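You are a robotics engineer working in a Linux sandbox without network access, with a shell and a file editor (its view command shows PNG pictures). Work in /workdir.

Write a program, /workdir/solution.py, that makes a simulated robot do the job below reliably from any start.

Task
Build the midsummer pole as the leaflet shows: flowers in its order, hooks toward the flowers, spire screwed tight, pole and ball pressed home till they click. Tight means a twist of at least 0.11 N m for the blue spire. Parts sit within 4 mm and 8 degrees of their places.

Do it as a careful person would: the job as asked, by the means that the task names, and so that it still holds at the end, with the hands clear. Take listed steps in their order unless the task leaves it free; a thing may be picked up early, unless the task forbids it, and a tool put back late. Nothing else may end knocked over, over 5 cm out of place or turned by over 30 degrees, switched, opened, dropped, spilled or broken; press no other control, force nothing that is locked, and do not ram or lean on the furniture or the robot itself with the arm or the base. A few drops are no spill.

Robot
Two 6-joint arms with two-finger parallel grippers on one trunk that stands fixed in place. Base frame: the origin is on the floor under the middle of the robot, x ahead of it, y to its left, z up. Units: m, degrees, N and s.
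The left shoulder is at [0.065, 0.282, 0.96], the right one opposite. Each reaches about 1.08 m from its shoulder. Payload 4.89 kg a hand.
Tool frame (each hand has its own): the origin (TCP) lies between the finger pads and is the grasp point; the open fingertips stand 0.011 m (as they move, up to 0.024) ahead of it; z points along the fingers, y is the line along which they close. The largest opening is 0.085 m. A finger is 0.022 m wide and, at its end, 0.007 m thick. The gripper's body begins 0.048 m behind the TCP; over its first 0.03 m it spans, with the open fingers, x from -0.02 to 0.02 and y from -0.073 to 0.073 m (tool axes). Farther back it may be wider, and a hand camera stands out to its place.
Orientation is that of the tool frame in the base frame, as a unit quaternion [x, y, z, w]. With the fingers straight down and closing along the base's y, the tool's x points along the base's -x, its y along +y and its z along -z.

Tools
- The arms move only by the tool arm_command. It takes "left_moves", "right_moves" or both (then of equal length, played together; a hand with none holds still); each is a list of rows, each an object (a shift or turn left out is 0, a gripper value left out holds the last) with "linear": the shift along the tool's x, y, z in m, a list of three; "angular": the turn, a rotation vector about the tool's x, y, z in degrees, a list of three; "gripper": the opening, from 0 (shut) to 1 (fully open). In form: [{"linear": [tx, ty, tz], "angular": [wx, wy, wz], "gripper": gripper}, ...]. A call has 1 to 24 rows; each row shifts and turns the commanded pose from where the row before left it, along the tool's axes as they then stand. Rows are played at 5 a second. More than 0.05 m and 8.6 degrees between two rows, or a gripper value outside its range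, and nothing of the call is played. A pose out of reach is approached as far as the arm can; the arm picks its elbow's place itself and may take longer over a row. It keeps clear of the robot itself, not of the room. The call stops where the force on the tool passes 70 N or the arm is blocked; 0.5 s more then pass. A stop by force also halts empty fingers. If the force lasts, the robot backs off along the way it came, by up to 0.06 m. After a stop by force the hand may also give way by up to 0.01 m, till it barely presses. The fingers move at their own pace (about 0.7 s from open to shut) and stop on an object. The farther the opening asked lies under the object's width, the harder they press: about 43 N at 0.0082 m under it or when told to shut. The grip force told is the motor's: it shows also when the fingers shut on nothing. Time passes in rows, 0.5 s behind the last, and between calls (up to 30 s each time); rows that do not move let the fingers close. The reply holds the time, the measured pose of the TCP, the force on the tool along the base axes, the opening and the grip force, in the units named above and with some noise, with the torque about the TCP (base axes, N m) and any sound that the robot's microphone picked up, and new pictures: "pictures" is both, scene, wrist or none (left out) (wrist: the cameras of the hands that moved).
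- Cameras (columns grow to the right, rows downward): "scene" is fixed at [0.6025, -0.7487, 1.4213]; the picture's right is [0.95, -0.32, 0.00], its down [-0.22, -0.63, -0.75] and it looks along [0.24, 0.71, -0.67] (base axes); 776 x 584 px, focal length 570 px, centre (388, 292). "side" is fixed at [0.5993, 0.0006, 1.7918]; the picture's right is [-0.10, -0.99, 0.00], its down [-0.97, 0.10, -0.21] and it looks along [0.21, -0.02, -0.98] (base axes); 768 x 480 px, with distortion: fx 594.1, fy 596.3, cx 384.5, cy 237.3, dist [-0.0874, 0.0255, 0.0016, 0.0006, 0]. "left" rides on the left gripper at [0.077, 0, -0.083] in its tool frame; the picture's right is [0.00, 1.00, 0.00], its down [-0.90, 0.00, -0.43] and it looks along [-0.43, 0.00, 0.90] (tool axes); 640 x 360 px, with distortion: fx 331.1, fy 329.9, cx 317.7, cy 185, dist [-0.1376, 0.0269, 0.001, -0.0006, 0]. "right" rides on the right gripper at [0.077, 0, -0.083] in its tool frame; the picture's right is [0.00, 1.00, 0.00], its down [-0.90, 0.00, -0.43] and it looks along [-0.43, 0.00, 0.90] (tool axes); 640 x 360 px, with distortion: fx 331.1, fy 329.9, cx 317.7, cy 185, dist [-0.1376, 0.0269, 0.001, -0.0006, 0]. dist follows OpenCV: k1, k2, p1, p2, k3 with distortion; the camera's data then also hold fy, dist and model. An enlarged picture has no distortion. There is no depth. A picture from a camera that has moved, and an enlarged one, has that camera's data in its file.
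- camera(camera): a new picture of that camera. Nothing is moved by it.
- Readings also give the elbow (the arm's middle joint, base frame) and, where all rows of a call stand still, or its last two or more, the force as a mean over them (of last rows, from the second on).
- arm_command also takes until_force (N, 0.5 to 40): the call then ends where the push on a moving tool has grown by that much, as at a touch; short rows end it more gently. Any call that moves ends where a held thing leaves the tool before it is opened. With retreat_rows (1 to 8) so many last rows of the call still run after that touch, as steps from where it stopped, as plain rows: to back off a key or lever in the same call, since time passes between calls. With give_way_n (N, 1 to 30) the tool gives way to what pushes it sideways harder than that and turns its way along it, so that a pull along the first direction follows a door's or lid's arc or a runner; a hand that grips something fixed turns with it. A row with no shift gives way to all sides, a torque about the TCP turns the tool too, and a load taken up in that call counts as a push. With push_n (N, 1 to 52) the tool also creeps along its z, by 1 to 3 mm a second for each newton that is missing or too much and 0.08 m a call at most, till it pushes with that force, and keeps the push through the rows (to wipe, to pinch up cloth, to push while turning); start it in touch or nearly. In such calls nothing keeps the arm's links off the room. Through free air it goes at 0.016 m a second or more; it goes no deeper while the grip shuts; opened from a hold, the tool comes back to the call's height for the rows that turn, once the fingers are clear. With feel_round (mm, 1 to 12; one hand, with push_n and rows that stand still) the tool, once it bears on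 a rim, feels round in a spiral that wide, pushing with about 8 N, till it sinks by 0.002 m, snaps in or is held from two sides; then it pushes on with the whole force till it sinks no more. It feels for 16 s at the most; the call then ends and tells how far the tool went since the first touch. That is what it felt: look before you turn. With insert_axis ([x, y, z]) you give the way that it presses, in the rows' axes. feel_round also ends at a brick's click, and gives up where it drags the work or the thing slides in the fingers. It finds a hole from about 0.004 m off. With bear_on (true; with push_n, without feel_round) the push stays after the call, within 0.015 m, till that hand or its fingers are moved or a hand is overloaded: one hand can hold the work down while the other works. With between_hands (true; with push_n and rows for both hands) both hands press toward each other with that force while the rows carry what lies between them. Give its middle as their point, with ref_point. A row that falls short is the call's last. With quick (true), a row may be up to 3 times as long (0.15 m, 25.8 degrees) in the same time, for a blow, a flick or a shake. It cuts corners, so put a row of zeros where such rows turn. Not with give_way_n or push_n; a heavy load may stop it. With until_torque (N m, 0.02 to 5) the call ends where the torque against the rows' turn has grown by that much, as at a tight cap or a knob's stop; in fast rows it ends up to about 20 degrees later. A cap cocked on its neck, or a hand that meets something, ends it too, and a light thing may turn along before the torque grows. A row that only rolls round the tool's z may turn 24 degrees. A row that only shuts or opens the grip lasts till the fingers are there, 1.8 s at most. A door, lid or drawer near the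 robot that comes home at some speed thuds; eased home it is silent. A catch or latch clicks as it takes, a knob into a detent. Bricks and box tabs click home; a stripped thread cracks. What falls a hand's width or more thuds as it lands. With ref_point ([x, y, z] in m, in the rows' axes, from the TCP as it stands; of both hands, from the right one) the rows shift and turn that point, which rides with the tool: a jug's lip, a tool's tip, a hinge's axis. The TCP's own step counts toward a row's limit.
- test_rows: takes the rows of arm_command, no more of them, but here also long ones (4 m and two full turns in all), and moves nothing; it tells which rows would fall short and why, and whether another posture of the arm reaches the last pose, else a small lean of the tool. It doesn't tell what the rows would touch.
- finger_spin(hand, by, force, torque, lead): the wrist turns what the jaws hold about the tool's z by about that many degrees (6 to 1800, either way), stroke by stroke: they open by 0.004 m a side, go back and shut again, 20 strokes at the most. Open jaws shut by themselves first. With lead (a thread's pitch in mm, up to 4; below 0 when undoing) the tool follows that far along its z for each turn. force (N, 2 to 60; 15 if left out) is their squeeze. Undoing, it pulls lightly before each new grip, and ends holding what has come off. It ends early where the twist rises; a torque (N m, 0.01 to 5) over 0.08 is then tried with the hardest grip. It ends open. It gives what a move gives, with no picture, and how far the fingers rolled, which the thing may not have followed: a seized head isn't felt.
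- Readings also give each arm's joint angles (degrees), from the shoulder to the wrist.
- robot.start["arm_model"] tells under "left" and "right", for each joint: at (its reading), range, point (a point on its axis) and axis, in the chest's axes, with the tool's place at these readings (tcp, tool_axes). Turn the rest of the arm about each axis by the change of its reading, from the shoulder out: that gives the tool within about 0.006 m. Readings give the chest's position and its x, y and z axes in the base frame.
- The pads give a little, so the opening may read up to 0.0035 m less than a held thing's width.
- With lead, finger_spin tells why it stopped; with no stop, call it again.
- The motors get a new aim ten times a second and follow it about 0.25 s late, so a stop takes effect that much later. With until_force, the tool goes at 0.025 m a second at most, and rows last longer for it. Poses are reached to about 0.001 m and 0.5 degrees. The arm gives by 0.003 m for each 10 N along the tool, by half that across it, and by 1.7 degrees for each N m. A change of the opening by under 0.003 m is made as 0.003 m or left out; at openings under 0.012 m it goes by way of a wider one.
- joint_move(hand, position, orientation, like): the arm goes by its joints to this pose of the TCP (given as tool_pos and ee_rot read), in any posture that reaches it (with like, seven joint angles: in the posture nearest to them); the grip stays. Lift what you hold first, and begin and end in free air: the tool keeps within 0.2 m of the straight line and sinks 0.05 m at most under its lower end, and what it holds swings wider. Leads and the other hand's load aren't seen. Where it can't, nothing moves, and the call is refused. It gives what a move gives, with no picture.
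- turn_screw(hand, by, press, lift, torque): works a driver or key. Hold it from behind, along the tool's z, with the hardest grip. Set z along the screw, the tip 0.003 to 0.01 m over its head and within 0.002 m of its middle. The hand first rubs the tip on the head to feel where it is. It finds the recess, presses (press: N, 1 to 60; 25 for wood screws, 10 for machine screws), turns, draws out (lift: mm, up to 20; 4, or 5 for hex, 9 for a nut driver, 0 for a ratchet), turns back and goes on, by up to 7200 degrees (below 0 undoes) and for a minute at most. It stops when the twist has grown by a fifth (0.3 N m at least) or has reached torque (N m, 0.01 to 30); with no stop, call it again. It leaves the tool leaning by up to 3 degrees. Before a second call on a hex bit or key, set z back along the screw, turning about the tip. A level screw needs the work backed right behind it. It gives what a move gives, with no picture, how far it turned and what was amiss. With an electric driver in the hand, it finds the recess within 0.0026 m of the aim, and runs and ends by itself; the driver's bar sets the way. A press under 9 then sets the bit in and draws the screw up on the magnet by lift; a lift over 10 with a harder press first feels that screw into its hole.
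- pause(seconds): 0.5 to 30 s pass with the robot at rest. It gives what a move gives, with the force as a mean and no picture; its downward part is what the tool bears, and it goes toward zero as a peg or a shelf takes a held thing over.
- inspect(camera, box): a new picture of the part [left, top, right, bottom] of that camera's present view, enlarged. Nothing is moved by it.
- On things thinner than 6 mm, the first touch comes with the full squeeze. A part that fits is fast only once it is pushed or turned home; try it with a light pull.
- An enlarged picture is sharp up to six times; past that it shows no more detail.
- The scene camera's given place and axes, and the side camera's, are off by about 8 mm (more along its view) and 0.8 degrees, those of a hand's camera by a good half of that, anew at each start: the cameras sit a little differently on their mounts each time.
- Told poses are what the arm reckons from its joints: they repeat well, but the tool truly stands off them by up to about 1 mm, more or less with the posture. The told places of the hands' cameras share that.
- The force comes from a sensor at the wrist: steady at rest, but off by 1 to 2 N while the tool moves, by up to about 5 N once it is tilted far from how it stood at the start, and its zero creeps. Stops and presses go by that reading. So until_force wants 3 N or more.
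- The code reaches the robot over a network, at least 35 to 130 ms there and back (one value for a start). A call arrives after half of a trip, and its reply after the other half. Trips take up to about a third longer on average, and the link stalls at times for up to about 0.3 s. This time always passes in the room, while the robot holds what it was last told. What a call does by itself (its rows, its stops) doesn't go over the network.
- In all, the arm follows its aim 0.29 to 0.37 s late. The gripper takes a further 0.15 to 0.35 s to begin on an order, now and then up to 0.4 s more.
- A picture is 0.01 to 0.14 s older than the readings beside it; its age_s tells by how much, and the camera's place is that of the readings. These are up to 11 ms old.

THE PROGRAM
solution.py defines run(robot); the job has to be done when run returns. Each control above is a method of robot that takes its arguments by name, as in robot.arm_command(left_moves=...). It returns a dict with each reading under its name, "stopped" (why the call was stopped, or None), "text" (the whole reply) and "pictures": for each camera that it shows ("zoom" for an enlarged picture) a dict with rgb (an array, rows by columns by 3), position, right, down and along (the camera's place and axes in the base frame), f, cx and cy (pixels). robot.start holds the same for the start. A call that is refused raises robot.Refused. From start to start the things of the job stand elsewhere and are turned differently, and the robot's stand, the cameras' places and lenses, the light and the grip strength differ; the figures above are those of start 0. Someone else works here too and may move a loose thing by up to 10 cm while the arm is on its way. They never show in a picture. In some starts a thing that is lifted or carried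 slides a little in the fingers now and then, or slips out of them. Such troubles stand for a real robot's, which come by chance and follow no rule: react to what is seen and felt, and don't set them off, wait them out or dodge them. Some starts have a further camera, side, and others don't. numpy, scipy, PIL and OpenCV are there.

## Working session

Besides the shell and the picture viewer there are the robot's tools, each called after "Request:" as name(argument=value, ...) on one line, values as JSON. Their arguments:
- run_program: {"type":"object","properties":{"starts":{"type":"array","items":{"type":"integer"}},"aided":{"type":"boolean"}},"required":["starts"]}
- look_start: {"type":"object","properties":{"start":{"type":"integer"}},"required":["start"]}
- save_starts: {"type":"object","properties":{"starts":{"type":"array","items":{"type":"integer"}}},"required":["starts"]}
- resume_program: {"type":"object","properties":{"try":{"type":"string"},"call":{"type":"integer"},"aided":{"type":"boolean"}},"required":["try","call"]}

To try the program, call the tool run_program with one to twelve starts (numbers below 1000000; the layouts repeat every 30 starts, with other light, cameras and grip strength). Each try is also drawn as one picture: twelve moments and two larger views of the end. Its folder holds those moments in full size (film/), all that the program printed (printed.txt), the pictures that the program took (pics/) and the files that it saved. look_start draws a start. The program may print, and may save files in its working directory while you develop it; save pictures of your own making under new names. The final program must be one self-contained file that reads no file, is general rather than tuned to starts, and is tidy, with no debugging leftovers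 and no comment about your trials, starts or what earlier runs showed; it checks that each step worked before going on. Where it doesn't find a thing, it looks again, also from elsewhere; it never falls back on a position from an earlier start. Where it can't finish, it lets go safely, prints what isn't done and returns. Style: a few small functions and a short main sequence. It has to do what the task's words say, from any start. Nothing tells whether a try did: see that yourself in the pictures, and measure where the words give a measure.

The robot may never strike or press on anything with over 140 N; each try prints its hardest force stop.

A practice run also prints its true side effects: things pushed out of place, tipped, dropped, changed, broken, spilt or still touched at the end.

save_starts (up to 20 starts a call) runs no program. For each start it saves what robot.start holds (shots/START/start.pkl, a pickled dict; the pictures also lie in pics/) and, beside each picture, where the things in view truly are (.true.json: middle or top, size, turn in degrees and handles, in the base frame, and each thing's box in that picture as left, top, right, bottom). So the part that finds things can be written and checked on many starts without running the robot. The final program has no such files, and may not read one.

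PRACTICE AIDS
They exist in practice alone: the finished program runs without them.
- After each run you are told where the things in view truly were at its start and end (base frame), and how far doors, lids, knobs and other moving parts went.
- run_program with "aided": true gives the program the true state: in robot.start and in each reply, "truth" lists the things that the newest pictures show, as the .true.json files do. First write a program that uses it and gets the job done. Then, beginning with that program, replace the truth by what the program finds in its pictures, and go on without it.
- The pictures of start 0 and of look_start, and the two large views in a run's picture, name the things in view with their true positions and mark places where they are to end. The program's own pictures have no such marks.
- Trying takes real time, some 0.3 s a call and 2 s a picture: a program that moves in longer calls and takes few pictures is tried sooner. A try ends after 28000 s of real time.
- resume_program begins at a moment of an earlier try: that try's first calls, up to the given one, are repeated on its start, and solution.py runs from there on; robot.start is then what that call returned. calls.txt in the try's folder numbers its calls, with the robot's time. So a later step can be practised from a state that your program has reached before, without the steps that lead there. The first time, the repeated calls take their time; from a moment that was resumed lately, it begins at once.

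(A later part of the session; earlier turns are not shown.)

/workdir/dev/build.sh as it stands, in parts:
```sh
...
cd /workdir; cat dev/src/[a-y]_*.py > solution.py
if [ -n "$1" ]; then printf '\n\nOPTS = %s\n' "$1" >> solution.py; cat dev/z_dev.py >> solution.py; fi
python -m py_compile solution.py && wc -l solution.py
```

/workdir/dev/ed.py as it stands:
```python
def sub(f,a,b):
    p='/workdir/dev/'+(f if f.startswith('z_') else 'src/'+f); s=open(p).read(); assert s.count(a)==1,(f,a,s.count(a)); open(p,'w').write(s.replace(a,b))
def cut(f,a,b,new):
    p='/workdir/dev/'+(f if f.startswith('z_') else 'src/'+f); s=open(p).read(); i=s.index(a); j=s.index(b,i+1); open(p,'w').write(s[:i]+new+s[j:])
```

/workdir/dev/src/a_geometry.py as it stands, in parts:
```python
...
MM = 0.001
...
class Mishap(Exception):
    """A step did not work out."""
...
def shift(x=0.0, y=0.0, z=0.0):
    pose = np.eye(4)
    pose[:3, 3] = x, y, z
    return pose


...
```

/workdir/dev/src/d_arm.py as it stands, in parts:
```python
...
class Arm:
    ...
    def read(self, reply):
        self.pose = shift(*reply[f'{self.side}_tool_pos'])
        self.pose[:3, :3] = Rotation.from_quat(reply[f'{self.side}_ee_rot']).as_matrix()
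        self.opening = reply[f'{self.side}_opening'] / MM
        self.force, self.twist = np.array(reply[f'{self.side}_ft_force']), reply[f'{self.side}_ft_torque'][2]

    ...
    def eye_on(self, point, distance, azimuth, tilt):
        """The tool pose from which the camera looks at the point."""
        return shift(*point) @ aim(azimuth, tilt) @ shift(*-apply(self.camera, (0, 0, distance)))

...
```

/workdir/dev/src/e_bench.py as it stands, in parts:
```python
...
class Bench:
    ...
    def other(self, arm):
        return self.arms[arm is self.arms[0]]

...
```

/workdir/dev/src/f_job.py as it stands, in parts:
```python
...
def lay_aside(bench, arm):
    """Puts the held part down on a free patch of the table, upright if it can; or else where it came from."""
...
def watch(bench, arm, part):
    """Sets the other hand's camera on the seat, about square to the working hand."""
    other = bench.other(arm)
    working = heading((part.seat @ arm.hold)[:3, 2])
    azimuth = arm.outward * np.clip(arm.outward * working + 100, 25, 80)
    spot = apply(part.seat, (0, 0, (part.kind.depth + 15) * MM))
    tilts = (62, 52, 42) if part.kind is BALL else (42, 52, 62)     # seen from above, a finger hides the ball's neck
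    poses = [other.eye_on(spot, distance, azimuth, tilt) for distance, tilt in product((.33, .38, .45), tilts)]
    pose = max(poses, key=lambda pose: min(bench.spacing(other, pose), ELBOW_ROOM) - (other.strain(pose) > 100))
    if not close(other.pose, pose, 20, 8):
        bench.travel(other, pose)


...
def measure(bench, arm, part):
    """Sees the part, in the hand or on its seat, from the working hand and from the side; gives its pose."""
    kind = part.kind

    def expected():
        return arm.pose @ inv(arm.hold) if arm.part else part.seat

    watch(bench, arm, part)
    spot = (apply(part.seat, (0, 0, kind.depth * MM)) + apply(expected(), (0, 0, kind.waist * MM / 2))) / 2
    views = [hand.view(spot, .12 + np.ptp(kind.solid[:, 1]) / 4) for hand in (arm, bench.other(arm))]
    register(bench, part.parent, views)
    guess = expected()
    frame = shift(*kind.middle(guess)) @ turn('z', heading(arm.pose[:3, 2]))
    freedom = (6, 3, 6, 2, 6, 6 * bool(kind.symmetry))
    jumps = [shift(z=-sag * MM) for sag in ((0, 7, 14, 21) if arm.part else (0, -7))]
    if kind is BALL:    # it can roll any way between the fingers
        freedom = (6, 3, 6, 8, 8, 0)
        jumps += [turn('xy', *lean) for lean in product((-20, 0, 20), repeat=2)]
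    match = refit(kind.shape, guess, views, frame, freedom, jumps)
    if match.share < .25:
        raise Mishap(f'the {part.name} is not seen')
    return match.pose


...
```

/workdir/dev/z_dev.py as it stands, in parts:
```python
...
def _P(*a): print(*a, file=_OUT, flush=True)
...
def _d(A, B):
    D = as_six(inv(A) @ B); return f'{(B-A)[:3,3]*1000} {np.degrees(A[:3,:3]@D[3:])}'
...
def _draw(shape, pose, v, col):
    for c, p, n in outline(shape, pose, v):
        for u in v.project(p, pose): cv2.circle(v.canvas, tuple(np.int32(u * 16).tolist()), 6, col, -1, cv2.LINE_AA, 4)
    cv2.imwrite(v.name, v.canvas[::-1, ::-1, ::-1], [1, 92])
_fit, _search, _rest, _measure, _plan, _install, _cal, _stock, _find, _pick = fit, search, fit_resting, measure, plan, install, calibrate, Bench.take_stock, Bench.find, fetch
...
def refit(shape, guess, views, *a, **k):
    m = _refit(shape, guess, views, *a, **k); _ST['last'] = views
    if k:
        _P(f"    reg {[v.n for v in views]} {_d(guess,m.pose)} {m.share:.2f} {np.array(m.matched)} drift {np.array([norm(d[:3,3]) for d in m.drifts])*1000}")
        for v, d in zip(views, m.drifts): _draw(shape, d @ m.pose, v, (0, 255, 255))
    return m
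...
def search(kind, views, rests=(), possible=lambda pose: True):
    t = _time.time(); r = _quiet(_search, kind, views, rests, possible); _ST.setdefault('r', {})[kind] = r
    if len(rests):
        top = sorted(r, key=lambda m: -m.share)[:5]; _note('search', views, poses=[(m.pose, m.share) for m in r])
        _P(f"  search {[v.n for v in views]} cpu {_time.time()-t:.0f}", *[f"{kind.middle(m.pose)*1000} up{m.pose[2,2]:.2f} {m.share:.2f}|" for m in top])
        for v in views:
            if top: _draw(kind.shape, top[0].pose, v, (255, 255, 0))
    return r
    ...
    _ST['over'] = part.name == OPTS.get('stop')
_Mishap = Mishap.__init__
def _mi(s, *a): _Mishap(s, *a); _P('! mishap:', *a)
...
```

```bash
cd /workdir; export OMP_NUM_THREADS=1; diff <(sed -n '/^def measure/,/^def align/p' dev/src_v10/f_job.py) <(sed -n '/^def measure/,/^def align/p' dev/src/f_job.py); diff <(sed -n '/^def watch/,/^def register/p' dev/src_v10/f_job.py) <(sed -n '/^def watch/,/^def register/p' dev/src/f_job.py); cat runs/036_start29/printed.txt | head -20;  sed -n '/== ball/,/== large left/p' runs/036_start29/out.txt | sed 's/ [a-z]* joints allow.*\]//' | cut -c1-200
```

```text
15,16c15,19
<     sags = [shift(z=-sag * MM) for sag in ((0, 7, 14, 21) if arm.part else (0, -7))]
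<     match = refit(kind.shape, guess, views, frame, freedom, sags)
---
>     jumps = [shift(z=-sag * MM) for sag in ((0, 7, 14, 21) if arm.part else (0, -7))]
>     if kind is BALL:    # it can roll any way between the fingers
>         freedom = (6, 3, 6, 8, 8, 0)
>         jumps += [turn('xy', *lean) for lean in product((-20, 0, 20), repeat=2)]
>     match = refit(kind.shape, guess, views, frame, freedom, jumps)
7c7,8
<     poses = [other.eye_on(spot, distance, azimuth, tilt) for distance, tilt in product((.33, .38, .45), (42, 52, 62))]
---
>     tilts = (62, 52, 42) if part.kind is BALL else (42, 52, 62)     # seen from above, a finger hides the ball's neck
>     poses = [other.eye_on(spot, distance, azimuth, tilt) for distance, tilt in product((.33, .38, .45), tilts)]
Trouble: the right arm was stopped on its way.
Trouble: the ball did not click.
Trouble: the ball did not click.
== ball after call 384 t=789.2
   plan right c-1 w25.4/39.4 15/35 > 17/35  cpu 0.6
  385 t=792.6 r travel<approach n=9 p=[614.9 -79.9 816.9] F=[ 0.7 -0.7  2.5] T=[0.0, 0.32, 0.13] o=40.5
    rest [386] [-0.5 -0.1  0. ] [-0.  0. -0.] 0.80 [55]
   plan right c-1 w25.4/39.4 15/35 > 17/35  cpu 0.6
  387 t=794.5 r grasp<fetch n=3 p=[614.4 -79.  815.7] F=[ 0.6 -0.3  2.4] T=[-0.03, 0.3, 0.09] o=40.5
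  388 t=797.7 r grasp<fetch n=3 p=[647.  -70.5 766.9] F=[ 0.2 -0.6  2.7] T=[-0.01, 0.3, 0.11] o=40.5
  389 t=799.1 r set_fingers<grasp n=1 p=[646.9 -70.5 766.9] F=[ 0.5 -0.2  2.4] T=[-0.06, 0.29, 0.08] o=25.7
  390 t=800.6 r withdraw<fetch n=4 p=[646.9 -70.4 812.2] F=[ 0.6 -0.2  1.6] T=[-0.05, 0.25, 0.06] o=25.7
  391 t=803.7 r travel<align n=21 p=[ 801.5  -65.  1061.8] F=[ 0.8 -0.5  2.7] T=[-0.04, 0.34, 0.11] o=0.0 heard: thud stopped in row 13 (right hand): the held thing left the tool
! mishap: the right arm was stopped on its way
  392 t=805.1 r set_fingers<let_go n=1 p=[ 801.7  -65.  1061.3] F=[ 0.7 -0.5  1.6] T=[-0.02, 0.26, 0.11] o=35.9
  393 t=806.6 r let_go<install n=4 p=[ 768.5  -74.4 1110.9] F=[1.2 0.1 2.3] T=[-0.1, 0.36, 0.08] o=35.9
  find ball
  394 t=808.6 l travel<look n=7 p=[ 734.6  335.8 1048.7] F=[-0.1  0.6  0.8] T=[-0.1, 0.0, -0.02] o=36.5
  396 t=811.4 l travel<look n=10 p=[ 819.4  230.5 1044.8] F=[0.  0.2 0.5] T=[-0.04, 0.01, -0.03] o=36.5
  398 t=813.3 l travel<look n=6 p=[ 723.7  160.3 1080.4] F=[-1.1  0.6  0.9] T=[-0.07, -0.14, 0.01] o=36.5
  400 t=816.7 r travel<look n=13 p=[ 733.8 -415.1 1049. ] F=[1.1 0.4 0.8] T=[-0.05, 0.17, 0.01] o=35.9
  402 t=819.7 r travel<look n=11 p=[ 819.9 -309.9 1044. ] F=[1.  0.8 0.7] T=[-0.14, 0.16, 0.01] o=35.9
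  404 t=821.6 r travel<look n=6 p=[ 722.9 -238.3 1080.1] F=[ 1.2  1.  -0.2] T=[-0.1, 0.19, 0.01] o=35.9
  stock rack [866.8 283.2 740. ] 166 [81, 55, 17, 7]
  stock rack [ 956.  -339.6  740. ] 173 [81, 62, 35, 35]
  stock rack [693.6 245.2 740. ] 12 [62, 38, 38, 36]
  stock ball [718.2 -84.1 740. ] 0 [79]
  stock large left wreath [671.5 351.2 746. ] 11 [74, 73, 50, 49]
  stock large right wreath [686.6 280.7 746. ] 12 [74, 73, 50, 49]
  stock small left wreath [701.5 210.2 746. ] 11 [77, 76, 57, 53]
  stock small right wreath [716.2 139.5 746. ] 12 [77, 76, 57, 53]
  search [395, 397, 399, 401, 403, 405] cpu 5 [718.9 -83.7 752.2] up-0.82 0.83| [718.9 -83.6 752.2] up-0.82 0.82| [718.2 -84.1 754.1] up1.00 0.80| [718.2 -84.1 754.1] up1.00 0.80| [718.3 -84.6 752.2] 
  406 t=834.1 r travel<look n=14 p=[ 677.2 -140.2  868.6] F=[1.  0.1 2.1] T=[-0.07, 0.18, 0.06] o=35.9
  408 t=837.7 r travel<look n=14 p=[704.2 -83.4 887.2] F=[0.8 0.8 0.2] T=[-0.1, 0.14, 0.0] o=35.9
  410 t=840.6 r travel<look n=11 p=[676.9 -40.5 875.5] F=[1.1 0.6 0.7] T=[-0.11, 0.19, -0.05] o=35.9
  search [407, 409, 411] cpu 4 [719.4 -83.6 752.6] up-0.50 0.77| [719.2 -83.5 752.6] up-0.50 0.75| [719.1 -83.5 752.6] up-0.50 0.68| [719.2 -83.6 752.6] up-0.50 0.64| [719.  -83.5 752.5] up0.31 0.61|
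  found ball [719.1 -83.5 753. ] axis [0.75, 0.26, -0.61]
   plan right c21 w25.4/39.4 -132/8^ > 60/48 stopover [683.3 -51.6 748.2] up0.3 yaw 60 cpu 150.4
  412 t=874.5 r travel<approach n=16 p=[726.5 -75.6 829.5] F=[0.8 1.3 0.1] T=[-0.19, 0.13, 0.01] o=40.0
    rest [413] [-0.4 -0.4 -0. ] [-0.   0.  -0.2] 0.83 [55]
   plan right c20 w25.4/39.4 -132/8^ > 60/48 stopover [683.3 -51.6 748.2] up0.3 yaw 60 cpu 151.8
  414 t=905.8 r grasp<fetch n=3 p=[726.6 -75.6 829.4] F=[ 1.3  1.2 -0.1] T=[-0.19, 0.2, -0.01] o=40.0
  415 t=909.0 r grasp<fetch n=3 p=[720.1 -81.9 770.2] F=[1.5 1.3 0.1] T=[-0.18, 0.22, -0.01] o=40.0
  416 t=910.5 r set_fingers<grasp n=1 p=[720.3 -82.8 770.1] F=[ 1.5  1.2 -0.3] T=[-0.18, 0.23, -0.01] o=25.1
  417 t=911.9 r withdraw<fetch n=4 p=[720.2 -82.6 815.3] F=[ 1.7  0.8 -0.2] T=[-0.09, 0.24, -0.05] o=25.1
  418 t=915.6 r travel<put_down n=15 p=[684.  -51.2 804.3] F=[ 0.7 -1.3  2.4] T=[-0.05, 0.22, 0.2] o=25.1
  419 t=919.3 r put_down<fetch n=15 p=[683.9 -50.4 764.3] F=[ 0.8 -0.9  3.8] T=[-0.17, 0.23, 0.19] o=25.1 stopped in row 15 (right hand): the force on the tool changed by as much as was asked
  420 t=920.5 r set_fingers<let_go n=1 p=[683.9 -50.4 764.3] F=[ 0.7 -0.9  3.5] T=[-0.18, 0.28, 0.21] o=35.6
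  421 t=921.9 r let_go<put_down n=4 p=[661.6 -89.9 804.8] F=[ 1.  -0.6  2.8] T=[-0.16, 0.26, 0.21] o=35.6
   plan right c1 w25.4/39.4 -120/30^ > 17/42  cpu 0.2
  422 t=924.8 l travel<approach n=10 p=[ 580.4  359.9 1059.6] F=[ 0.3 -0.2 -0.5] T=[-0.01, -0.01, 0.01] o=36.5
  423 t=928.9 r travel<approach n=17 p=[708.6  -6.6 818. ] F=[ 1.2  1.3 -1.4] T=[-0.27, 0.22, -0.03] o=39.7
    rest [424] [ 7.5  2.8 -0. ] [-0.  -0.  21.5] 0.58 [39]
   plan right c0 w25.4/39.4 -99/37^ > 17/35  cpu 0.2
   plan right c0 w25.4/39.4 -99/37^ > 17/35  cpu 0.2
  425 t=931.3 r travel<approach n=6 p=[700.4   9.1 812.5] F=[ 0.8  1.9 -1.4] T=[-0.4, 0.15, -0.06] o=39.7
    rest [426] [-3.9  0.8 -0. ] [  0.   -0.  -17.6] 0.67 [45]
   plan right c1 w25.4/39.4 -116/30^ > 17/42  cpu 0.2
   plan right c1 w25.4/39.4 -116/30^ > 17/42  cpu 0.2
  427 t=933.5 r travel<approach n=5 p=[709.1  -1.7 818.5] F=[ 1.5  2.3 -1. ] T=[-0.38, 0.24, -0.02] o=39.7
    rest [428] [-0.1  0.5 -0. ] [ 0.   0.  -2.4] 0.67 [45]
   plan right c1 w25.4/39.4 -119/30^ > 17/42  cpu 0.2
  429 t=935.0 r grasp<fetch n=3 p=[711.1  -2.4 818.1] F=[ 1.5  2.1 -1.6] T=[-0.39, 0.27, -0.05] o=39.7
  430 t=938.3 r grasp<fetch n=4 p=[696.6 -28.5 766.2] F=[ 1.5  2.  -0.9] T=[-0.33, 0.23, -0.01] o=39.7
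  431 t=939.7 r set_fingers<grasp n=1 p=[696.8 -28.2 766.6] F=[1.6 1.9 1.8] T=[-0.28, 0.21, -0.03] o=25.1
  432 t=941.2 r withdraw<fetch n=4 p=[696.6 -28.2 810.3] F=[ 2.1  2.1 -1.9] T=[-0.43, 0.35, -0.09] o=25.1
  433 t=945.7 r travel<align n=19 p=[ 879.2  -63.5 1078. ] F=[ 0.2 -0.4  2.6] T=[-0.09, 0.33, 0.1] o=25.1
  434 t=949.2 l travel<watch n=14 p=[ 854.5  127.  1160.3] F=[-0.3  2.4 -0.2] T=[-0.37, 0.03, 0.05] o=36.5
    reg [435, 436] [-0.1  0.1 -0. ] [ 0.  0. -0.] 0.79 [64 59] drift [0.3 0.4]
   measure vs seat [ 0.9 -0.5 33.9] [-0.2  0.2  0.1] | vs guess [ 0.5 -0.8 -0.2] [-0.2  0.3  0. ] held 0.31 [19 13]
  437 t=951.1 r lower<mount n=3 p=[ 878.3  -63.4 1059.5] F=[ 0.7 -0.6  2.5] T=[-0.05, 0.37, 0.15] o=25.1
  438 t=952.9 r lower<mount n=13 p=[ 877.8  -63.4 1056.9] F=[ 0.3 -0.9  3.3] T=[-0.02, 0.29, 0.15] o=25.1 stopped in row 6 (right hand): the force on the tool changed by as much as was asked
  439 t=964.4 r lower<mount n=3 p=[ 884.9  -63.4 1047.6] F=[0.9 0.1 3.6] T=[-0.09, 0.42, 0.16] o=25.1 stopped in row 3 (right hand): it sank and bears again, or is held from two sides
  440 t=967.8 r click<mount n=16 p=[ 884.6  -63.3 1046.8] F=[ 0.  -1.   3.6] T=[0.0, 0.33, 0.19] o=25.1 stopped in row 14 (right hand): the force on the tool changed by as much as was asked
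  441 t=971.9 r click<mount n=16 p=[ 884.2  -63.5 1046.6] F=[ 0.3 -0.1  5.6] T=[-0.07, 0.25, 0.09] o=25.1 stopped in row 16 (right hand): the force on the tool changed by as much as was asked
  442 t=975.7 r click<mount n=16 p=[ 883.5  -63.3 1046.6] F=[ 2.8  0.1 29.6] T=[0.05, 0.02, 0.11] o=25.1
! mishap: the ball did not click
  443 t=977.7 r withdraw<install n=3 p=[ 886.1  -63.5 1051.2] F=[ 1.6 -2.2 -0.8] T=[-0.12, 0.37, 0.13] o=25.1 stopped in row 3 (right hand): the force on the tool changed by as much as was asked
  444 t=979.0 r travel<align n=3 p=[ 877.   -62.1 1081.5] F=[ 0.4 -0.3  2.6] T=[-0.08, 0.34, 0.13] o=25.1
    reg [445, 446] [ 3.9 -4.  -0. ] [0. 0. 0.] 0.82 [70 61] drift [0.4 0.4]
   measure vs seat [-4.2  4.5 33.6] [-0.1  0.1 -0.2] | vs guess [ 0.9 -0.4 -3.9] [-0.  0.  0.] held 0.30 [23  6]
  447 t=980.5 r travel<align n=3 p=[ 882.2  -67.2 1079. ] F=[ 0.  -0.4  2.6] T=[-0.08, 0.31, 0.12] o=25.1
    reg [448, 449] [-0.2 -0.  -0. ] [-0.  0.  0.] 0.81 [70 59] drift [0.5 0.5]
   measure vs seat [-0.1 -0.2 36.1] [-0.2  0.5  0.2] | vs guess [-1.2  0.2  5. ] [-0.1  0.3 -0. ] held 0.33 [16 19]
  450 t=982.0 r travel<align n=3 p=[ 882.1  -67.1 1076.8] F=[ 0.8 -0.3  2.9] T=[-0.1, 0.41, 0.12] o=25.1
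    reg [451, 452] [ 0.1  0.  -0. ] [-0.  0.  0.] 0.82 [71 58] drift [0.5 0.5]
   measure vs seat [-0.1 -0.2 34.1] [ 0.6 -0.  -0.2] | vs guess [-0.1 -0.2  0.1] [ 0.2 -0.  -0. ] held 0.31 [11 21]
  453 t=983.8 r lower<mount n=3 p=[ 882.   -66.9 1058. ] F=[ 0.4 -0.5  2.6] T=[-0.07, 0.36, 0.14] o=25.1
  454 t=985.6 r lower<mount n=13 p=[ 881.7  -66.5 1055.7] F=[ 0.1 -0.9  3.6] T=[-0.03, 0.33, 0.19] o=25.1 stopped in row 6 (right hand): the force on the tool changed by as much as was asked
  455 t=998.2 r lower<mount n=3 p=[ 886.9  -67.1 1047.6] F=[ 0.2 -0.2  2.9] T=[0.04, 0.35, 0.19] o=25.1 stopped in row 3 (right hand): it sank and bears again, or is held from two sides
  456 t=1001.6 r click<mount n=16 p=[ 886.7  -66.8 1046.4] F=[-0.9  0.   3.9] T=[-0.08, 0.33, 0.14] o=25.1 stopped in row 14 (right hand): the force on the tool changed by as much as was asked
  457 t=1005.7 r click<mount n=16 p=[ 886.6  -66.8 1046.2] F=[-0.9 -0.9  4.8] T=[-0.01, 0.22, 0.18] o=25.1 stopped in row 16 (right hand): the force on the tool changed by as much as was asked
  458 t=1009.5 r click<mount n=16 p=[ 885.9  -67.2 1045.8] F=[ 0.8 -0.3 27.7] T=[0.01, 0.11, 0.12] o=25.1
! mishap: the ball did not click
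  459 t=1011.4 r withdraw<install n=3 p=[ 888.1  -67.1 1047.5] F=[ 2.9 -1.   3.6] T=[-0.04, 0.28, 0.16] o=25.1 stopped in row 2 (right hand): the force on the tool changed by as much as was asked
  460 t=1012.6 r travel<align n=3 p=[ 881.4  -66.5 1076.1] F=[ 0.8 -0.8  2.4] T=[-0.02, 0.37, 0.15] o=25.1
    reg [461, 462] [ 7.7  0.1 -0. ] [-0.  0. -0.] 0.83 [68 62] drift [0.5 0.6]
   measure vs seat [-9.2  1.3 33.8] [-0.4  1.  -0.2] | vs guess [-0.5  1.3  0.4] [-0.3  0.8  0. ] held 0.44 [24 21]
  463 t=1014.1 r travel<align n=3 p=[ 890.6  -68.5 1076.4] F=[ 0.1 -0.2  2.3] T=[-0.11, 0.3, 0.08] o=25.1
    reg [464, 465] [-0.1  0.1 -0. ] [ 0.  0. -0.] 0.80 [69 58] drift [0.6 0.5]
   measure vs seat [ 0.  -0.4 34.6] [-0.8  0.9  0.3] | vs guess [-0.5  0.3  0.3] [-0.6  1.   0. ] held 0.40 [23 16]
  466 t=1016.0 r lower<mount n=3 p=[ 889.6  -67.7 1056. ] F=[ 0.5 -0.2  3.1] T=[-0.13, 0.42, 0.12] o=25.1
  467 t=1017.7 r lower<mount n=12 p=[ 889.7  -67.8 1054.1] F=[0.3 0.  3.6] T=[-0.14, 0.39, 0.1] o=25.1 stopped in row 6 (right hand): the force on the tool changed by as much as was asked
  468 t=1029.4 r lower<mount n=3 p=[ 892.5  -67.3 1045.4] F=[0.5 0.2 3.9] T=[-0.1, 0.37, 0.12] o=25.1 stopped in row 3 (right hand): it sank and bears again, or is held from two sides
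  469 t=1033.0 r click<mount n=16 p=[ 891.8  -67.4 1044.2] F=[-0.6 -0.5  6.8] T=[-0.05, 0.37, 0.17] o=25.1 stopped in row 15 (right hand): the force on the tool changed by as much as was asked
  470 t=1036.9 r click<mount n=16 p=[ 891.1  -67.4 1042.1] F=[-1.  -1.  26.1] T=[-0.06, 0.11, 0.14] o=25.1
  471 t=1040.7 r click<mount n=16 p=[ 891.   -66.8 1029.7] F=[ 0.3 -1.1 32.4] T=[0.02, 0.16, 0.2] o=25.1 heard: snap
  472 t=1042.8 r set_fingers<let_go n=1 p=[ 891.1  -66.9 1029.7] F=[ 0.  -0.9  3.2] T=[-0.05, 0.37, 0.17] o=35.1
  473 t=1044.3 r let_go<mount n=4 p=[ 852.   -80.  1053.6] F=[ 0.9 -0.5  2.7] T=[-0.05, 0.41, 0.17] o=35.6
  474 t=1047.7 l travel<stand_back n=14 p=[ 579.5  359.3 1059.9] F=[-0.1  0.3 -0.1] T=[-0.08, -0.04, 0.0] o=36.5
  475 t=1051.4 r travel<stand_back n=15 p=[ 580.6 -360.5 1060.2] F=[1.6 0.7 1.7] T=[-0.11, 0.34, 0.02] o=35.1
END t=1051.4 real=1980
```

```bash
cd /workdir; export OMP_NUM_THREADS=1; python - <<'E'
exec(open('/workdir/dev/ed.py').read())
cut('f_job.py',"    jumps = [shift(z=-sag","    if match.share < .25:","""    sags = [shift(z=-sag * MM) for sag in ((0, 7, 14, 21) if arm.part else (0, -7))]
    match = refit(kind.shape, guess, views, frame, freedom, sags)
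""")
cut('f_job.py',"    tilts = (62, 52, 42)","    pose = max(poses","""    poses = [other.eye_on(spot, distance, azimuth, tilt) for distance, tilt in product((.33, .38, .45), (42, 52, 62))]
""")
sub('z_dev.py',"_Mishap = Mishap.__init__","""_review = review
def review(bench):
    global fit
    if OPTS.get('stop') and not OPTS.get('review'): return []
    _ST['part'] = 'review'; _P('== review'); old = fit
    def fit(shape, guess, views, *a, **k):
        m = old(shape, guess, views, *a, **k)
        if _sys._getframe(1).f_code.co_name == 'seen':
            _P('   seen', _sys._getframe(1).f_locals['part'].name, [v.n for v in views], '%.2f' % m.share, np.array(m.matched), np.array(m.looked), _d(guess, m.pose))
            for v in views: _draw(shape, m.pose, v, (255, 0, 255))
        return m
    if OPTS.get('pull'):
        for part in bench.parts:
            if part.name in OPTS['pull'].get(_KEY, ()):
                part.found, part.placed = part.pose, False; arm = _pick(bench, part); lay_aside(bench, arm); part.placed = True; _P('  INJECTED removal of', part.name)
    try: r = [p for p in _review(bench) if p.placed]
    finally: fit = old
    _P('   missing', [p.name for p in r]); _ST['over'] = False
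    return r
_Mishap = Mishap.__init__""")
E
awk 'length>120{print FILENAME": "FNR": "length}' dev/src/*.py; dev/build.sh "dict(go_on=1,drop={29:{'ball':.5}},pull={7:('red flower','small left wreath')})"
```

```text
1491 solution.py
```

Request:
run_program(starts=[28,29,7,23])

```text
start 28: the program ran to its end; ended at 1112 s after 601 calls; force stops 0; side effects: none; picture: runs/039_start28/film.png
truly, at the start (base frame, m): pole foot middle [0.892, -0.05, 0.752], turned -69.0 degrees; long crossbar middle [0.713, -0.315, 0.747], turned -82.0 degrees; large wreath middle [0.745, 0.385, 0.771], turned -94.0 degrees; large wreath middle [0.74, 0.314, 0.771], turned -94.0 degrees; short crossbar middle [0.822, -0.274, 0.747], turned -92.0 degrees; small wreath middle [0.735, 0.242, 0.766], turned -94.0 degrees; small wreath middle [0.73, 0.17, 0.766], turned -94.0 degrees; pole sleeve middle [0.832, -0.448, 0.763], turned -112.0 degrees; white flower middle [0.854, 0.151, 0.775], turned -94.0 degrees; blue flower middle [0.917, 0.234, 0.775], turned -94.0 degrees; yellow flower middle [0.864, 0.324, 0.775], turned -94.0 degrees; pink flower middle [0.913, 0.176, 0.775], turned -94.0 degrees; red flower middle [0.857, 0.208, 0.775], turned -94.0 degrees; purple flower middle [0.861, 0.266, 0.775], turned -94.0 degrees; orange flower middle [0.921, 0.292, 0.775], turned -94.0 degrees; little birch middle [0.922, -0.266, 0.796], turned -87.0 degrees
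truly, at the end (base frame, m): pole foot middle [0.895, -0.051, 0.752], turned -72.0 degrees; long crossbar middle [0.9, -0.049, 0.915], turned -72.0 degrees; large wreath middle [0.918, -0.14, 0.899], turned -74.0 degrees; large wreath middle [0.864, 0.035, 0.898], turned -74.0 degrees; short crossbar middle [0.899, -0.048, 0.975], turned -78.0 degrees; small wreath middle [0.88, -0.009, 0.963], turned -76.0 degrees; small wreath middle [0.897, -0.091, 0.963], turned -77.0 degrees; pole sleeve middle [0.913, -0.045, 0.945], turned -81.0 degrees; white flower middle [0.817, 0.04, 0.775], turned -131.0 degrees; blue flower middle [0.829, 0.006, 0.775], turned -139.0 degrees; yellow flower middle [0.84, -0.029, 0.775], turned -136.0 degrees; pink flower middle [0.851, -0.064, 0.775], turned -133.0 degrees; red flower middle [0.863, -0.1, 0.775], turned -133.0 degrees; purple flower middle [0.875, -0.135, 0.775], turned -134.0 degrees; orange flower middle [0.885, -0.17, 0.775], turned -134.0 degrees; little birch middle [0.901, 0.062, 0.796], turned -69.0 degrees
Trouble: the fingers missed the long bar.

start 29: the program ran to its end; ended at 1441 s after 861 calls; force stops 0; side effects: mp ball on the floor; picture: runs/039_start29/film.png
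truly, at the start (base frame, m): pole foot middle [0.864, -0.059, 0.752], turned -84.0 degrees; long crossbar middle [0.742, -0.341, 0.747], turned -97.0 degrees; large wreath middle [0.672, 0.352, 0.771], turned -78.0 degrees; large wreath middle [0.686, 0.281, 0.771], turned -78.0 degrees; short crossbar middle [0.829, -0.277, 0.747], turned -84.0 degrees; small wreath middle [0.701, 0.211, 0.766], turned -78.0 degrees; small wreath middle [0.716, 0.14, 0.766], turned -78.0 degrees; pole sleeve middle [0.849, -0.371, 0.763], turned -90.0 degrees; white flower middle [0.818, 0.206, 0.775], turned -104.0 degrees; blue flower middle [0.895, 0.277, 0.775], turned -104.0 degrees; yellow flower middle [0.859, 0.375, 0.775], turned -104.0 degrees; pink flower middle [0.881, 0.22, 0.775], turned -104.0 degrees; red flower middle [0.832, 0.262, 0.775], turned -104.0 degrees; purple flower middle [0.846, 0.319, 0.775], turned -104.0 degrees; orange flower middle [0.909, 0.333, 0.775], turned -104.0 degrees; little birch middle [0.966, -0.259, 0.796], turned -97.0 degrees
truly, at the end (base frame, m): pole foot middle [0.867, -0.059, 0.752], turned -85.0 degrees; long crossbar middle [0.872, -0.058, 0.915], turned -86.0 degrees; large wreath middle [0.856, 0.033, 0.899], turned -88.0 degrees; large wreath middle [0.865, -0.15, 0.898], turned -87.0 degrees; short crossbar middle [0.871, -0.058, 0.975], turned -86.0 degrees; small wreath middle [0.864, -0.1, 0.963], turned -88.0 degrees; small wreath middle [0.858, -0.017, 0.963], turned -87.0 degrees; pole sleeve middle [0.885, -0.057, 0.945], turned -72.0 degrees; white flower middle [0.811, 0.048, 0.775], turned -146.0 degrees; blue flower middle [0.814, 0.011, 0.775], turned 157.0 degrees; yellow flower middle [0.818,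 -0.027, 0.775], turned 155.0 degrees; pink flower middle [0.821, -0.062, 0.775], turned -144.0 degrees; red flower middle [0.824, -0.099, 0.775], turned -145.0 degrees; purple flower middle [0.828, -0.136, 0.775], turned 155.0 degrees; orange flower middle [0.831, -0.173, 0.775], turned -145.0 degrees; little birch middle [0.897, 0.049, 0.796], turned -77.0 degrees
Trouble: the left arm was stopped on its way.
Trouble: the ball is not in the hand.
Trouble: the ball is not found.
Trouble: the ball is not found.
Trouble: the ball is not found.
Trouble: the ball is not found.
Trouble: the ball is not found.

start 7: the program ran to its end; ended at 1787 s after 887 calls; force stops 0; side effects: mp ball on the floor; picture: runs/039_start7/film.png
truly, at the start (base frame, m): pole foot middle [0.866, -0.047, 0.752], turned -75.0 degrees; long crossbar middle [0.738, -0.378, 0.747], turned -84.0 degrees; large wreath middle [0.717, 0.362, 0.771], turned -83.0 degrees; large wreath middle [0.726, 0.29, 0.771], turned -83.0 degrees; short crossbar middle [0.832, -0.31, 0.747], turned -102.0 degrees; small wreath middle [0.734, 0.219, 0.766], turned -83.0 degrees; small wreath middle [0.743, 0.148, 0.766], turned -83.0 degrees; pole sleeve middle [0.832, -0.426, 0.763], turned -128.0 degrees; white flower middle [0.832, 0.21, 0.775], turned -106.0 degrees; blue flower middle [0.912, 0.278, 0.775], turned -106.0 degrees; yellow flower middle [0.879, 0.378, 0.775], turned -106.0 degrees; pink flower middle [0.896, 0.222, 0.775], turned -106.0 degrees; red flower middle [0.848, 0.266, 0.775], turned -106.0 degrees; purple flower middle [0.863, 0.322, 0.775], turned -106.0 degrees; orange flower middle [0.927, 0.334, 0.775], turned -106.0 degrees; little birch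 middle [0.983, -0.283, 0.796], turned -91.0 degrees
truly, at the end (base frame, m): pole foot middle [0.869, -0.047, 0.752], turned -74.0 degrees; long crossbar middle [0.873, -0.046, 0.915], turned -74.0 degrees; large wreath middle [0.839, 0.04, 0.898], turned -74.0 degrees; large wreath middle [0.889, -0.137, 0.898], turned -75.0 degrees; short crossbar middle [0.873, -0.045, 0.975], turned -75.0 degrees; small wreath middle [0.852, -0.007, 0.963], turned -76.0 degrees; small wreath middle [0.872, -0.088, 0.963], turned -74.0 degrees; pole sleeve middle [0.887, -0.041, 0.945], turned -98.0 degrees; white flower middle [0.793, 0.046, 0.775], turned -134.0 degrees; blue flower middle [0.804, 0.012, 0.775], turned 163.0 degrees; yellow flower middle [0.815, -0.023, 0.775], turned 162.0 degrees; pink flower middle [0.825, -0.059, 0.775], turned -132.0 degrees; red flower middle [0.835, -0.095, 0.775], turned -135.0 degrees; purple flower middle [0.845, -0.131, 0.775], turned 165.0 degrees; orange flower middle [0.856, -0.166, 0.775], turned 164.0 degrees; little birch middle [0.878, 0.066, 0.796], turned -75.0 degrees
Trouble: the long bar is not in the hand.
Trouble: the right arm was stopped on its way.
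Trouble: the ball is not found.
Trouble: the ball is not found.
Trouble: the ball is not found.
Trouble: the ball is not found.
Trouble: the ball is not found.
Stopped: there is no way to take the red flower. Not done: red flower

start 23: the program ran to its end; ended at 1085 s after 586 calls; force stops 0; side effects: none; picture: runs/039_start23/film.png
truly, at the start (base frame, m): pole foot middle [0.904, -0.039, 0.752], turned -102.0 degrees; long crossbar middle [0.735, -0.331, 0.747], turned -78.0 degrees; large wreath middle [0.736, 0.373, 0.771], turned -67.0 degrees; large wreath middle [0.765, 0.306, 0.771], turned -67.0 degrees; short crossbar middle [0.835, -0.278, 0.747], turned -78.0 degrees; small wreath middle [0.794, 0.24, 0.766], turned -67.0 degrees; small wreath middle [0.822, 0.174, 0.766], turned -67.0 degrees; pole sleeve middle [0.839, -0.385, 0.763], turned -82.0 degrees; white flower middle [0.9, 0.18, 0.775], turned -95.0 degrees; blue flower middle [0.965, 0.262, 0.775], turned -95.0 degrees; yellow flower middle [0.914, 0.354, 0.775], turned -95.0 degrees; pink flower middle [0.96, 0.204, 0.775], turned -95.0 degrees; red flower middle [0.905, 0.238, 0.775], turned -95.0 degrees; purple flower middle [0.91, 0.296, 0.775], turned -95.0 degrees; orange flower middle [0.97, 0.32, 0.775], turned -95.0 degrees; little birch middle [0.943, -0.284, 0.796], turned -93.0 degrees
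truly, at the end (base frame, m): pole foot middle [0.913, -0.042, 0.752], turned -104.0 degrees; long crossbar middle [0.918, -0.043, 0.915], turned -104.0 degrees; large wreath middle [0.886, -0.131, 0.898], turned -104.0 degrees; large wreath middle [0.926, 0.049, 0.898], turned -103.0 degrees; short crossbar middle [0.918, -0.044, 0.975], turned -105.0 degrees; small wreath middle [0.919, 0.0, 0.963], turned -106.0 degrees; small wreath middle [0.898, -0.082, 0.963], turned -105.0 degrees; pole sleeve middle [0.932, -0.047, 0.945], turned -66.0 degrees; white flower middle [0.895, 0.077, 0.775], turned -105.0 degrees; blue flower middle [0.886, 0.04, 0.775], turned -46.0 degrees; yellow flower middle [0.878, 0.004, 0.775], turned -164.0 degrees; pink flower middle [0.869, -0.031, 0.775], turned -164.0 degrees; red flower middle [0.859, -0.068, 0.775], turned -165.0 degrees; purple flower middle [0.851, -0.104, 0.775], turned -164.0 degrees; orange flower middle [0.842, -0.139, 0.775], turned -165.0 degrees; little birch middle [0.981, 0.051, 0.796], turned -76.0 degrees
```

```bash
cd /workdir; f(){ sed 's/ [a-z]* joints allow.*\]//' | cut -c1-210; }; for s in 28 29 7 23; do echo "#### $s"; grep -n "mishap\|GUARDED\| test \|INJECTED\|missing\|^END" runs/039_start$s/out.txt | f | head -30; done; sed -n '/== ball/,/find ball/p' runs/039_start7/out.txt | f | head -20
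```

```text
#### 28
261:! mishap: the fingers missed the long bar
576:   missing []
579:END t=1111.7 real=1767
#### 29
79:! mishap: the left arm was stopped on its way
464:  INJECTED DROP at [ 763.3  -66.3 1020.7]
468:! mishap: the ball is not in the hand
514:! mishap: the ball is not found
555:! mishap: the ball is not found
596:! mishap: the ball is not found
637:! mishap: the ball is not found
678:! mishap: the ball is not found
679:! mishap: the ball could not be mounted
777:   missing []
780:END t=1441.0 real=2241
#### 7
261:! mishap: the long bar is not in the hand
477:! mishap: the right arm was stopped on its way
524:! mishap: the ball is not found
570:! mishap: the ball is not found
616:! mishap: the ball is not found
659:! mishap: the ball is not found
702:! mishap: the ball is not found
703:! mishap: the ball could not be mounted
785:! mishap: there is no way to take the red flower
789:END t=1786.6 real=2924
#### 23
551:   missing []
554:END t=1084.5 real=1766
== ball after call 470 t=967.9
   plan right c-0 w25.4/39.4 15/35 > 16/35  cpu 0.7
  472 t=971.6 r travel<approach n=9 p=[633.1 -38.9 816.6] F=[-2.5 -3.4  0.3] T=[0.39, -0.24, 0.23] o=40.0
    rest [473] [-0.5  0.3  0. ] [0. 0. 0.] 0.85 [55]
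   plan right c-0 w25.4/39.4 15/35 > 16/35  cpu 0.8
  474 t=973.9 r grasp<fetch n=3 p=[632.  -38.9 816.5] F=[-2.1 -2.9  0.3] T=[0.33, -0.24, 0.21] o=40.0
  475 t=977.2 r grasp<fetch n=4 p=[665.6 -29.6 767. ] F=[-2.3 -2.8  0.7] T=[0.28, -0.22, 0.2] o=40.0
  476 t=978.8 r set_fingers<grasp n=1 p=[665.6 -29.6 766.9] F=[-2.1 -2.8  0.3] T=[0.27, -0.21, 0.2] o=25.5
  477 t=980.3 r withdraw<fetch n=4 p=[665.5 -29.7 811.7] F=[-2.2 -2.8  0. ] T=[0.33, -0.24, 0.18] o=25.5
  479 t=983.3 r travel<align n=21 p=[ 759.6  -36.4 1006.4] F=[-2.7 -2.9  0.2] T=[0.29, -0.28, 0.18] o=0.0 heard: thud, thud stopped in row 10 (right hand): the held thing left the tool
! mishap: the right arm was stopped on its way
  480 t=984.9 r set_fingers<let_go n=1 p=[ 759.6  -36.4 1006.5] F=[-2.6 -2.9 -0.2] T=[0.3, -0.3, 0.19] o=35.9
  481 t=986.4 r let_go<install n=3 p=[ 726.3  -45.6 1055.4] F=[-2.2 -2.7  0.2] T=[0.26, -0.22, 0.19] o=35.9
  find ball
```

```bash
cd /workdir; for s in 28 29 7 23; do echo "#### $s"; grep "   seen" runs/039_start$s/out.txt | cut -c1-130; done
```

```text
#### 28
   seen white flower [572, 573] 0.66 [86 72] [114 116] [-0.4  0.6  1.1] [ 0.1 -0.6  0.2]
   seen blue flower [574, 575] 0.66 [70 72] [102 102] [-0.7  0.6  1.1] [ 0.2 -0.7 -1.2]
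   seen yellow flower [576, 577] 0.67 [71 66] [97 97] [-0.5  0.5  1.2] [-0.  -0.7 -0.3]
   seen pink flower [578, 579] 0.67 [68 65] [97 93] [-0.5  0.7  1.2] [-0.  -0.6 -0.4]
   seen red flower [580, 581] 0.70 [70 71] [97 93] [-0.4  0.5  0.9] [ 0.  -0.6 -0.9]
   seen purple flower [582, 583] 0.65 [62 67] [94 93] [-0.4  0.4  1.2] [ 0.1 -0.6 -0.4]
   seen orange flower [584, 585] 0.68 [69 71] [99 96] [-0.8 -0.4  1.1] [-0.  -0.8 -0.1]
   seen left birch [586, 587] 0.74 [105 108] [137 139] [-0.9  0.6  0.5] [-0.1  0.3  0.7]
   seen right birch [588, 589] 0.70 [107  98] [143 141] [-1.6  0.4  1.4] [-1.5  4.5  0.4]
   seen large left wreath [590, 591] 0.70 [184 180] [260 247] [-1.6  0.6  0.6] [-0.1  0.2 -0.1]
   seen large right wreath [592, 593] 0.73 [170 205] [238 267] [-1.   1.   1.1] [-0.1 -0.2 -0.2]
   seen small left wreath [594, 595] 0.59 [111  87] [200 123] [-0.   0.8  0.6] [ 0.1 -0.3  0.1]
   seen small right wreath [596, 597] 0.58 [144  99] [220 192] [-0.3  1.4  0.8] [ 0.1 -0.2  0.6]
#### 29
   seen white flower [832, 833] 0.63 [90 62] [116 115] [0.  0.2 1.1] [ 0.1 -0.6 -0.3]
   seen blue flower [834, 835] 0.61 [69 62] [102 103] [0.1 0.3 1. ] [ 0.1 -1.1  1. ]
   seen yellow flower [836, 837] 0.62 [69 66] [105 101] [0.3 0.9 1. ] [ 0.2 -0.7 -0. ]
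   seen pink flower [838, 839] 0.68 [77 67] [106  97] [0.4 1.2 0.9] [ 0.2 -1.1  0.2]
   seen red flower [840, 841] 0.67 [68 69] [102  93] [0.5 0.8 0.8] [ 0.1 -0.6 -0.7]
   seen purple flower [842, 843] 0.61 [59 66] [101  94] [1.1 0.4 0.8] [-0.4 -1.1 -0.4]
   seen orange flower [844, 845] 0.64 [64 68] [102  95] [ 1.2 -0.2  0.6] [-0.9 -1.  -0.6]
   seen left birch [846, 847] 0.71 [108 100] [145 137] [-0.2  0.7  0.4] [-0.1  0.1  0.1]
   seen right birch [848, 849] 0.73 [107  98] [135 137] [0.3 0.9 0.3] [0.2 0.2 0.5]
   seen large left wreath [850, 851] 0.66 [193 138] [278 211] [-0.2  0.6  0.9] [0.1 0.3 0.2]
   seen large right wreath [852, 853] 0.79 [182 214] [233 259] [0.1 0.6 0.5] [-0.8  0.2 -4.2]
   seen small left wreath [854, 855] 0.74 [177 164] [241 207] [-0.2  0.5  0.5] [-0.3  0.5 -0.2]
   seen small right wreath [856, 857] 0.69 [173 109] [228 168] [0.  0.7 0.5] [ 0.3  0.6 -0.3]
#### 7
#### 23
   seen white flower [557, 558] 0.67 [83 78] [114 115] [-0.7  0.1  1.4] [ 0.3 -0.6 -0.7]
   seen blue flower [559, 560] 0.65 [69 64] [ 95 100] [-2.2 -3.1  1. ] [ 0.  -0.8 -0.7]
   seen yellow flower [561, 562] 0.65 [69 64] [97 97] [-0.1  0.3  1.2] [ 0.1 -0.7 -0.2]
   seen pink flower [563, 564] 0.65 [68 65] [96 98] [0.  0.1 1.2] [-0.1 -0.8  0.1]
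   seen red flower [565, 566] 0.69 [72 68] [97 96] [ 0.6 -0.   0.9] [-0.  -0.6 -0.9]
   seen purple flower [567, 568] 0.64 [65 64] [97 95] [0.9 0.1 0.9] [-0.2 -0.2 -0.8]
   seen orange flower [569, 570] 0.70 [79 70] [106  98] [ 0.3 -0.2  0.7] [-0.2 -0.4 -0.3]
   seen left birch [571, 572] 0.70 [101 101] [144 134] [-1.7  0.9  1.1] [-0.5  4.4  0.1]
   seen right birch [573, 574] 0.73 [107 102] [138 137] [0.5 0.5 0.3] [0.1 0.3 0.7]
   seen large left wreath [575, 576] 0.67 [203  87] [248 176] [-3.9  1.5  0.5] [-1.2  1.   1.2]
   seen large right wreath [577, 578] 0.75 [157 203] [211 260] [-0.6  1.1  0.6] [-0.6  0.5 -0. ]
   seen small left wreath [579, 580] 0.70 [173 150] [235 215] [ 1.6 -0.5  0.6] [-0.7 -0.5 -0.2]
   seen small right wreath [581, 582] 0.67 [177 110] [233 186] [ 2.8 -0.5  0.6] [-0.2 -0.2 -0.2]
```

```bash
cd /workdir; cat > dev/slips.py <<'E'
import glob,re,collections
N=collections.Counter()
for f in sorted(glob.glob('/workdir/runs/*/out.txt')):
    if int(f.split('/')[-2][:3])<19: continue
    part=None; inj=0; lift=None
    for l in open(f):
        if l.startswith('== '): part=l[3:].split(' after')[0].strip()
        m=re.match(r'\s+(\d+) t=([\d.]+) (\w) (\S+) n=(\d+).*?o=([\d.]+)',l)
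        if 'INJECTED DROP' in l: inj=4
        if not m: continue
        inj-=1
        if re.match(r'set_fingers<(grasp|pick)',m[4]) and float(m[6])>3: N[part.split()[-1]]+=1; t0=float(m[2]); w=float(m[6]); lift=1
        elif m[4].startswith('set_fingers'): lift=None
        elif lift and inj<=0 and ('left the tool' in l or float(m[6])<2):
            print(f.split('/')[-2],part,m[4],'dt %.1f'%(float(m[2])-t0),'w',w,re.search(r'p=\[.*?\]',l)[0],l.split('o=')[1][:90].split('right j')[0].split('left j')[0].strip(),re.findall(r'row \d+',l)[:1],'of',m[5]); lift=None
print(N,sum(N.values()))
E
python dev/slips.py; grep -H Trouble runs/03[345]*/printed.txt
```

```text
022_start1 spire travel<run dt 37.6 w 27.6 p=[ 634.6 -306.  1052.3] 0.0 heard: thud stopped in row 12 (right hand): the held thing left the tool ['row 12'] of 16
024_start3 large right wreath travel<align dt 7.2 w 51.2 p=[699.3 120.5 936.5] 4.3 heard: thud stopped in row 8 (left hand): the held thing left the tool ['row 8'] of 17
025_start14 sleeve travel<align dt 7.4 w 22.2 p=[ 846.2 -185.4 1047. ] 0.0 heard: thud stopped in row 10 (right hand): the held thing left the tool ['row 10'] of 17
025_start17 sleeve travel<align dt 7.1 w 22.1 p=[ 862.3 -215.1 1033.1] 0.0 heard: thud stopped in row 9 (right hand): the held thing left the tool ['row 9'] of 16
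029_start39 left birch withdraw<fetch dt 1.3 w 33.2 p=[ 952.6 -324.6  866.6] 0.0 stopped in row 4 (right hand): the held thing left the tool ['row 4'] of 4
029_start39 short bar withdraw<fetch dt 1.4 w 22.0 p=[ 847.  -307.9  810. ] 0.0 stopped in row 4 (right hand): the held thing left the tool ['row 4'] of 4
030_start32 sleeve withdraw<fetch dt 1.4 w 23.7 p=[ 792.8 -436.5  832. ] 0.0 stopped in row 4 (right hand): the held thing left the tool ['row 4'] of 4
030_start37 short bar withdraw<fetch dt 1.6 w 22.1 p=[ 799.7 -352.8  808.6] 0.0 stopped in row 4 (right hand): the held thing left the tool ['row 4'] of 4
030_start37 short bar withdraw<fetch dt 1.4 w 22.1 p=[ 819.8 -360.7  808.7] 0.0 stopped in row 4 (right hand): the held thing left the tool ['row 4'] of 4
030_start38 sleeve travel<align dt 7.8 w 22.0 p=[ 852.6 -292.   988.9] 0.0 heard: thud stopped in row 11 (right hand): the held thing left the tool ['row 11'] of 24
031_start32 long bar withdraw<fetch dt 1.6 w 22.0 p=[ 689.4 -361.4  810.4] 0.0 stopped in row 4 (right hand): the held thing left the tool ['row 4'] of 4
031_start32 long bar withdraw<fetch dt 1.6 w 22.0 p=[ 688.9 -370.5  809.6] 0.0 stopped in row 4 (right hand): the held thing left the tool ['row 4'] of 4
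031_start32 short bar travel<align dt 3.3 w 22.0 p=[ 798.2 -293.9  906.5] 0.0 stopped in row 5 (right hand): the held thing left the tool ['row 5'] of 22
032_start39 long bar fetch<mount dt 3.5 w 22.0 p=[ 731.6 -313.2  853.1] 0.0 stopped in row 6 (right hand): the held thing left the tool ['row 6'] of 8
036_start29 ball travel<align dt 4.6 w 25.7 p=[ 801.5  -65.  1061.8] 0.0 ['row 13'] of 21
039_start29 blue flower travel<align dt 7.7 w 24.8 p=[ 833.8   96.5 1073.5] 0.0 heard: thud, thud stopped in row 23 (left hand): the held thing left the tool ['row 23'] of 24
039_start7 long bar withdraw<fetch dt 1.7 w 22.1 p=[ 748.5 -331.8  810.4] 0.0 stopped in row 4 (left hand): the held thing left the tool ['row 4'] of 4
039_start7 ball travel<align dt 4.5 w 25.5 p=[ 759.6  -36.4 1006.4] 0.0 heard: thud, thud stopped in row 10 (right hand): the held thing left the tool ['row 10'] of 21
Counter({'flower': 507, 'wreath': 195, 'bar': 179, 'birch': 146, 'sleeve': 85, 'pole': 82, 'spire': 70, 'ball': 52}) 1316
runs/035_start27/printed.txt:Trouble: the yellow flower is not in its place.
runs/035_start28/printed.txt:Trouble: the fingers missed the short bar.
runs/035_start28/printed.txt:Trouble: the short bar is not seen.
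runs/035_start28/printed.txt:Trouble: the short bar is not found.
runs/035_start28/printed.txt:Trouble: the short bar is not found.
runs/035_start28/printed.txt:Trouble: the short bar is not found.
runs/035_start29/printed.txt:Trouble: the right arm was stopped on its way.
runs/035_start29/printed.txt:Trouble: the ball did not click.
runs/035_start29/printed.txt:Trouble: the ball did not click.
runs/035_start29/printed.txt:Trouble: the ball did not click.
runs/035_start29/printed.txt:Trouble: the spire is not where it was.
runs/035_start29/printed.txt:Trouble: the ball did not click.
```

```bash
cd /workdir; cat > dev/slides.py <<'E'
import glob,re,collections,numpy as np
D=collections.defaultdict(list)
for f in sorted(glob.glob('/workdir/runs/*/out.txt')):
    if int(f.split('/')[-2][:3])<24: continue
    part=None; first=0
    for l in open(f):
        if l.startswith('== '): part=l[3:].split(' after')[0].strip()
        if re.search(r'set_fingers<(grasp|pick)',l): first=1
        m=re.search(r'vs guess \[(.*?)\] \[(.*?)\] held ([\d.]+)',l)
        if m and first:
            first=0; d=np.array(m[1].split(),float); a=np.array(m[2].split(),float); D[part.split()[-1]].append(d)
            if d[2]<-3.2 or np.linalg.norm(d)>5.5: print(f.split('/')[-2],part,d,a,m[3])
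for k,v in D.items(): v=np.array(v); print(k,len(v),v.mean(0).round(1),v.std(0).round(1))
E
python dev/slides.py
```

```text
026_start14 pink flower [ 0.1 -0.7 -3.6] [-0.4 -0.  -0.8] 0.70
026_start3 small right wreath [-4.5  1.   3.1] [0.4 1.5 0.2] 0.69
027_start5 long bar [ 0.5 -0.2 -4.2] [-3.3  1.6  0.2] 0.81
027_start5 small left wreath [-4.7  2.4  4. ] [-0.1 -2.1  1.8] 0.79
027_start9 pole [ -0.3   0.7 -24.8] [0.  0.1 5.8] 0.73
029_start39 right birch [4.4 0.4 9. ] [  2.  -10.7   0. ] 0.35
029_start44 pole [ 0.3 -0.5 -7. ] [-0.7 -0.2  4.8] 0.76
030_start38 pole [  1.5   0.6 -26. ] [-0.   0.  -3.6] 0.74
031_start43 blue flower [-0.7 -1.6 -3.5] [ 0.1  0.2 -0.3] 0.76
031_start43 large right wreath [ 0.3 -0.7 -8.6] [0.1 1.6 1.4] 0.80
039_start7 long bar [-0.6  1.  -3.3] [ 2.5  2.3 -0.1] 0.78
flower 481 [-0.2  0.3  0.4] [0.8 1.  0.7]
birch 137 [ 1.3 -0.  -0.2] [0.9 0.9 1. ]
pole 72 [ 0.3 -0.2  0.3] [0.7 0.7 4.5]
bar 139 [-0.1 -0.1 -0.1] [0.9 0.8 0.9]
sleeve 68 [ 0.7 -0.2 -0.1] [0.9 1.1 0.7]
spire 64 [ 0.7  0.1 -0.1] [0.8 0.9 0.5]
ball 43 [ 0.3 -0.   0. ] [1.2 0.8 0.6]
wreath 178 [0.2 0.3 0.4] [1.2 0.9 1. ]
```

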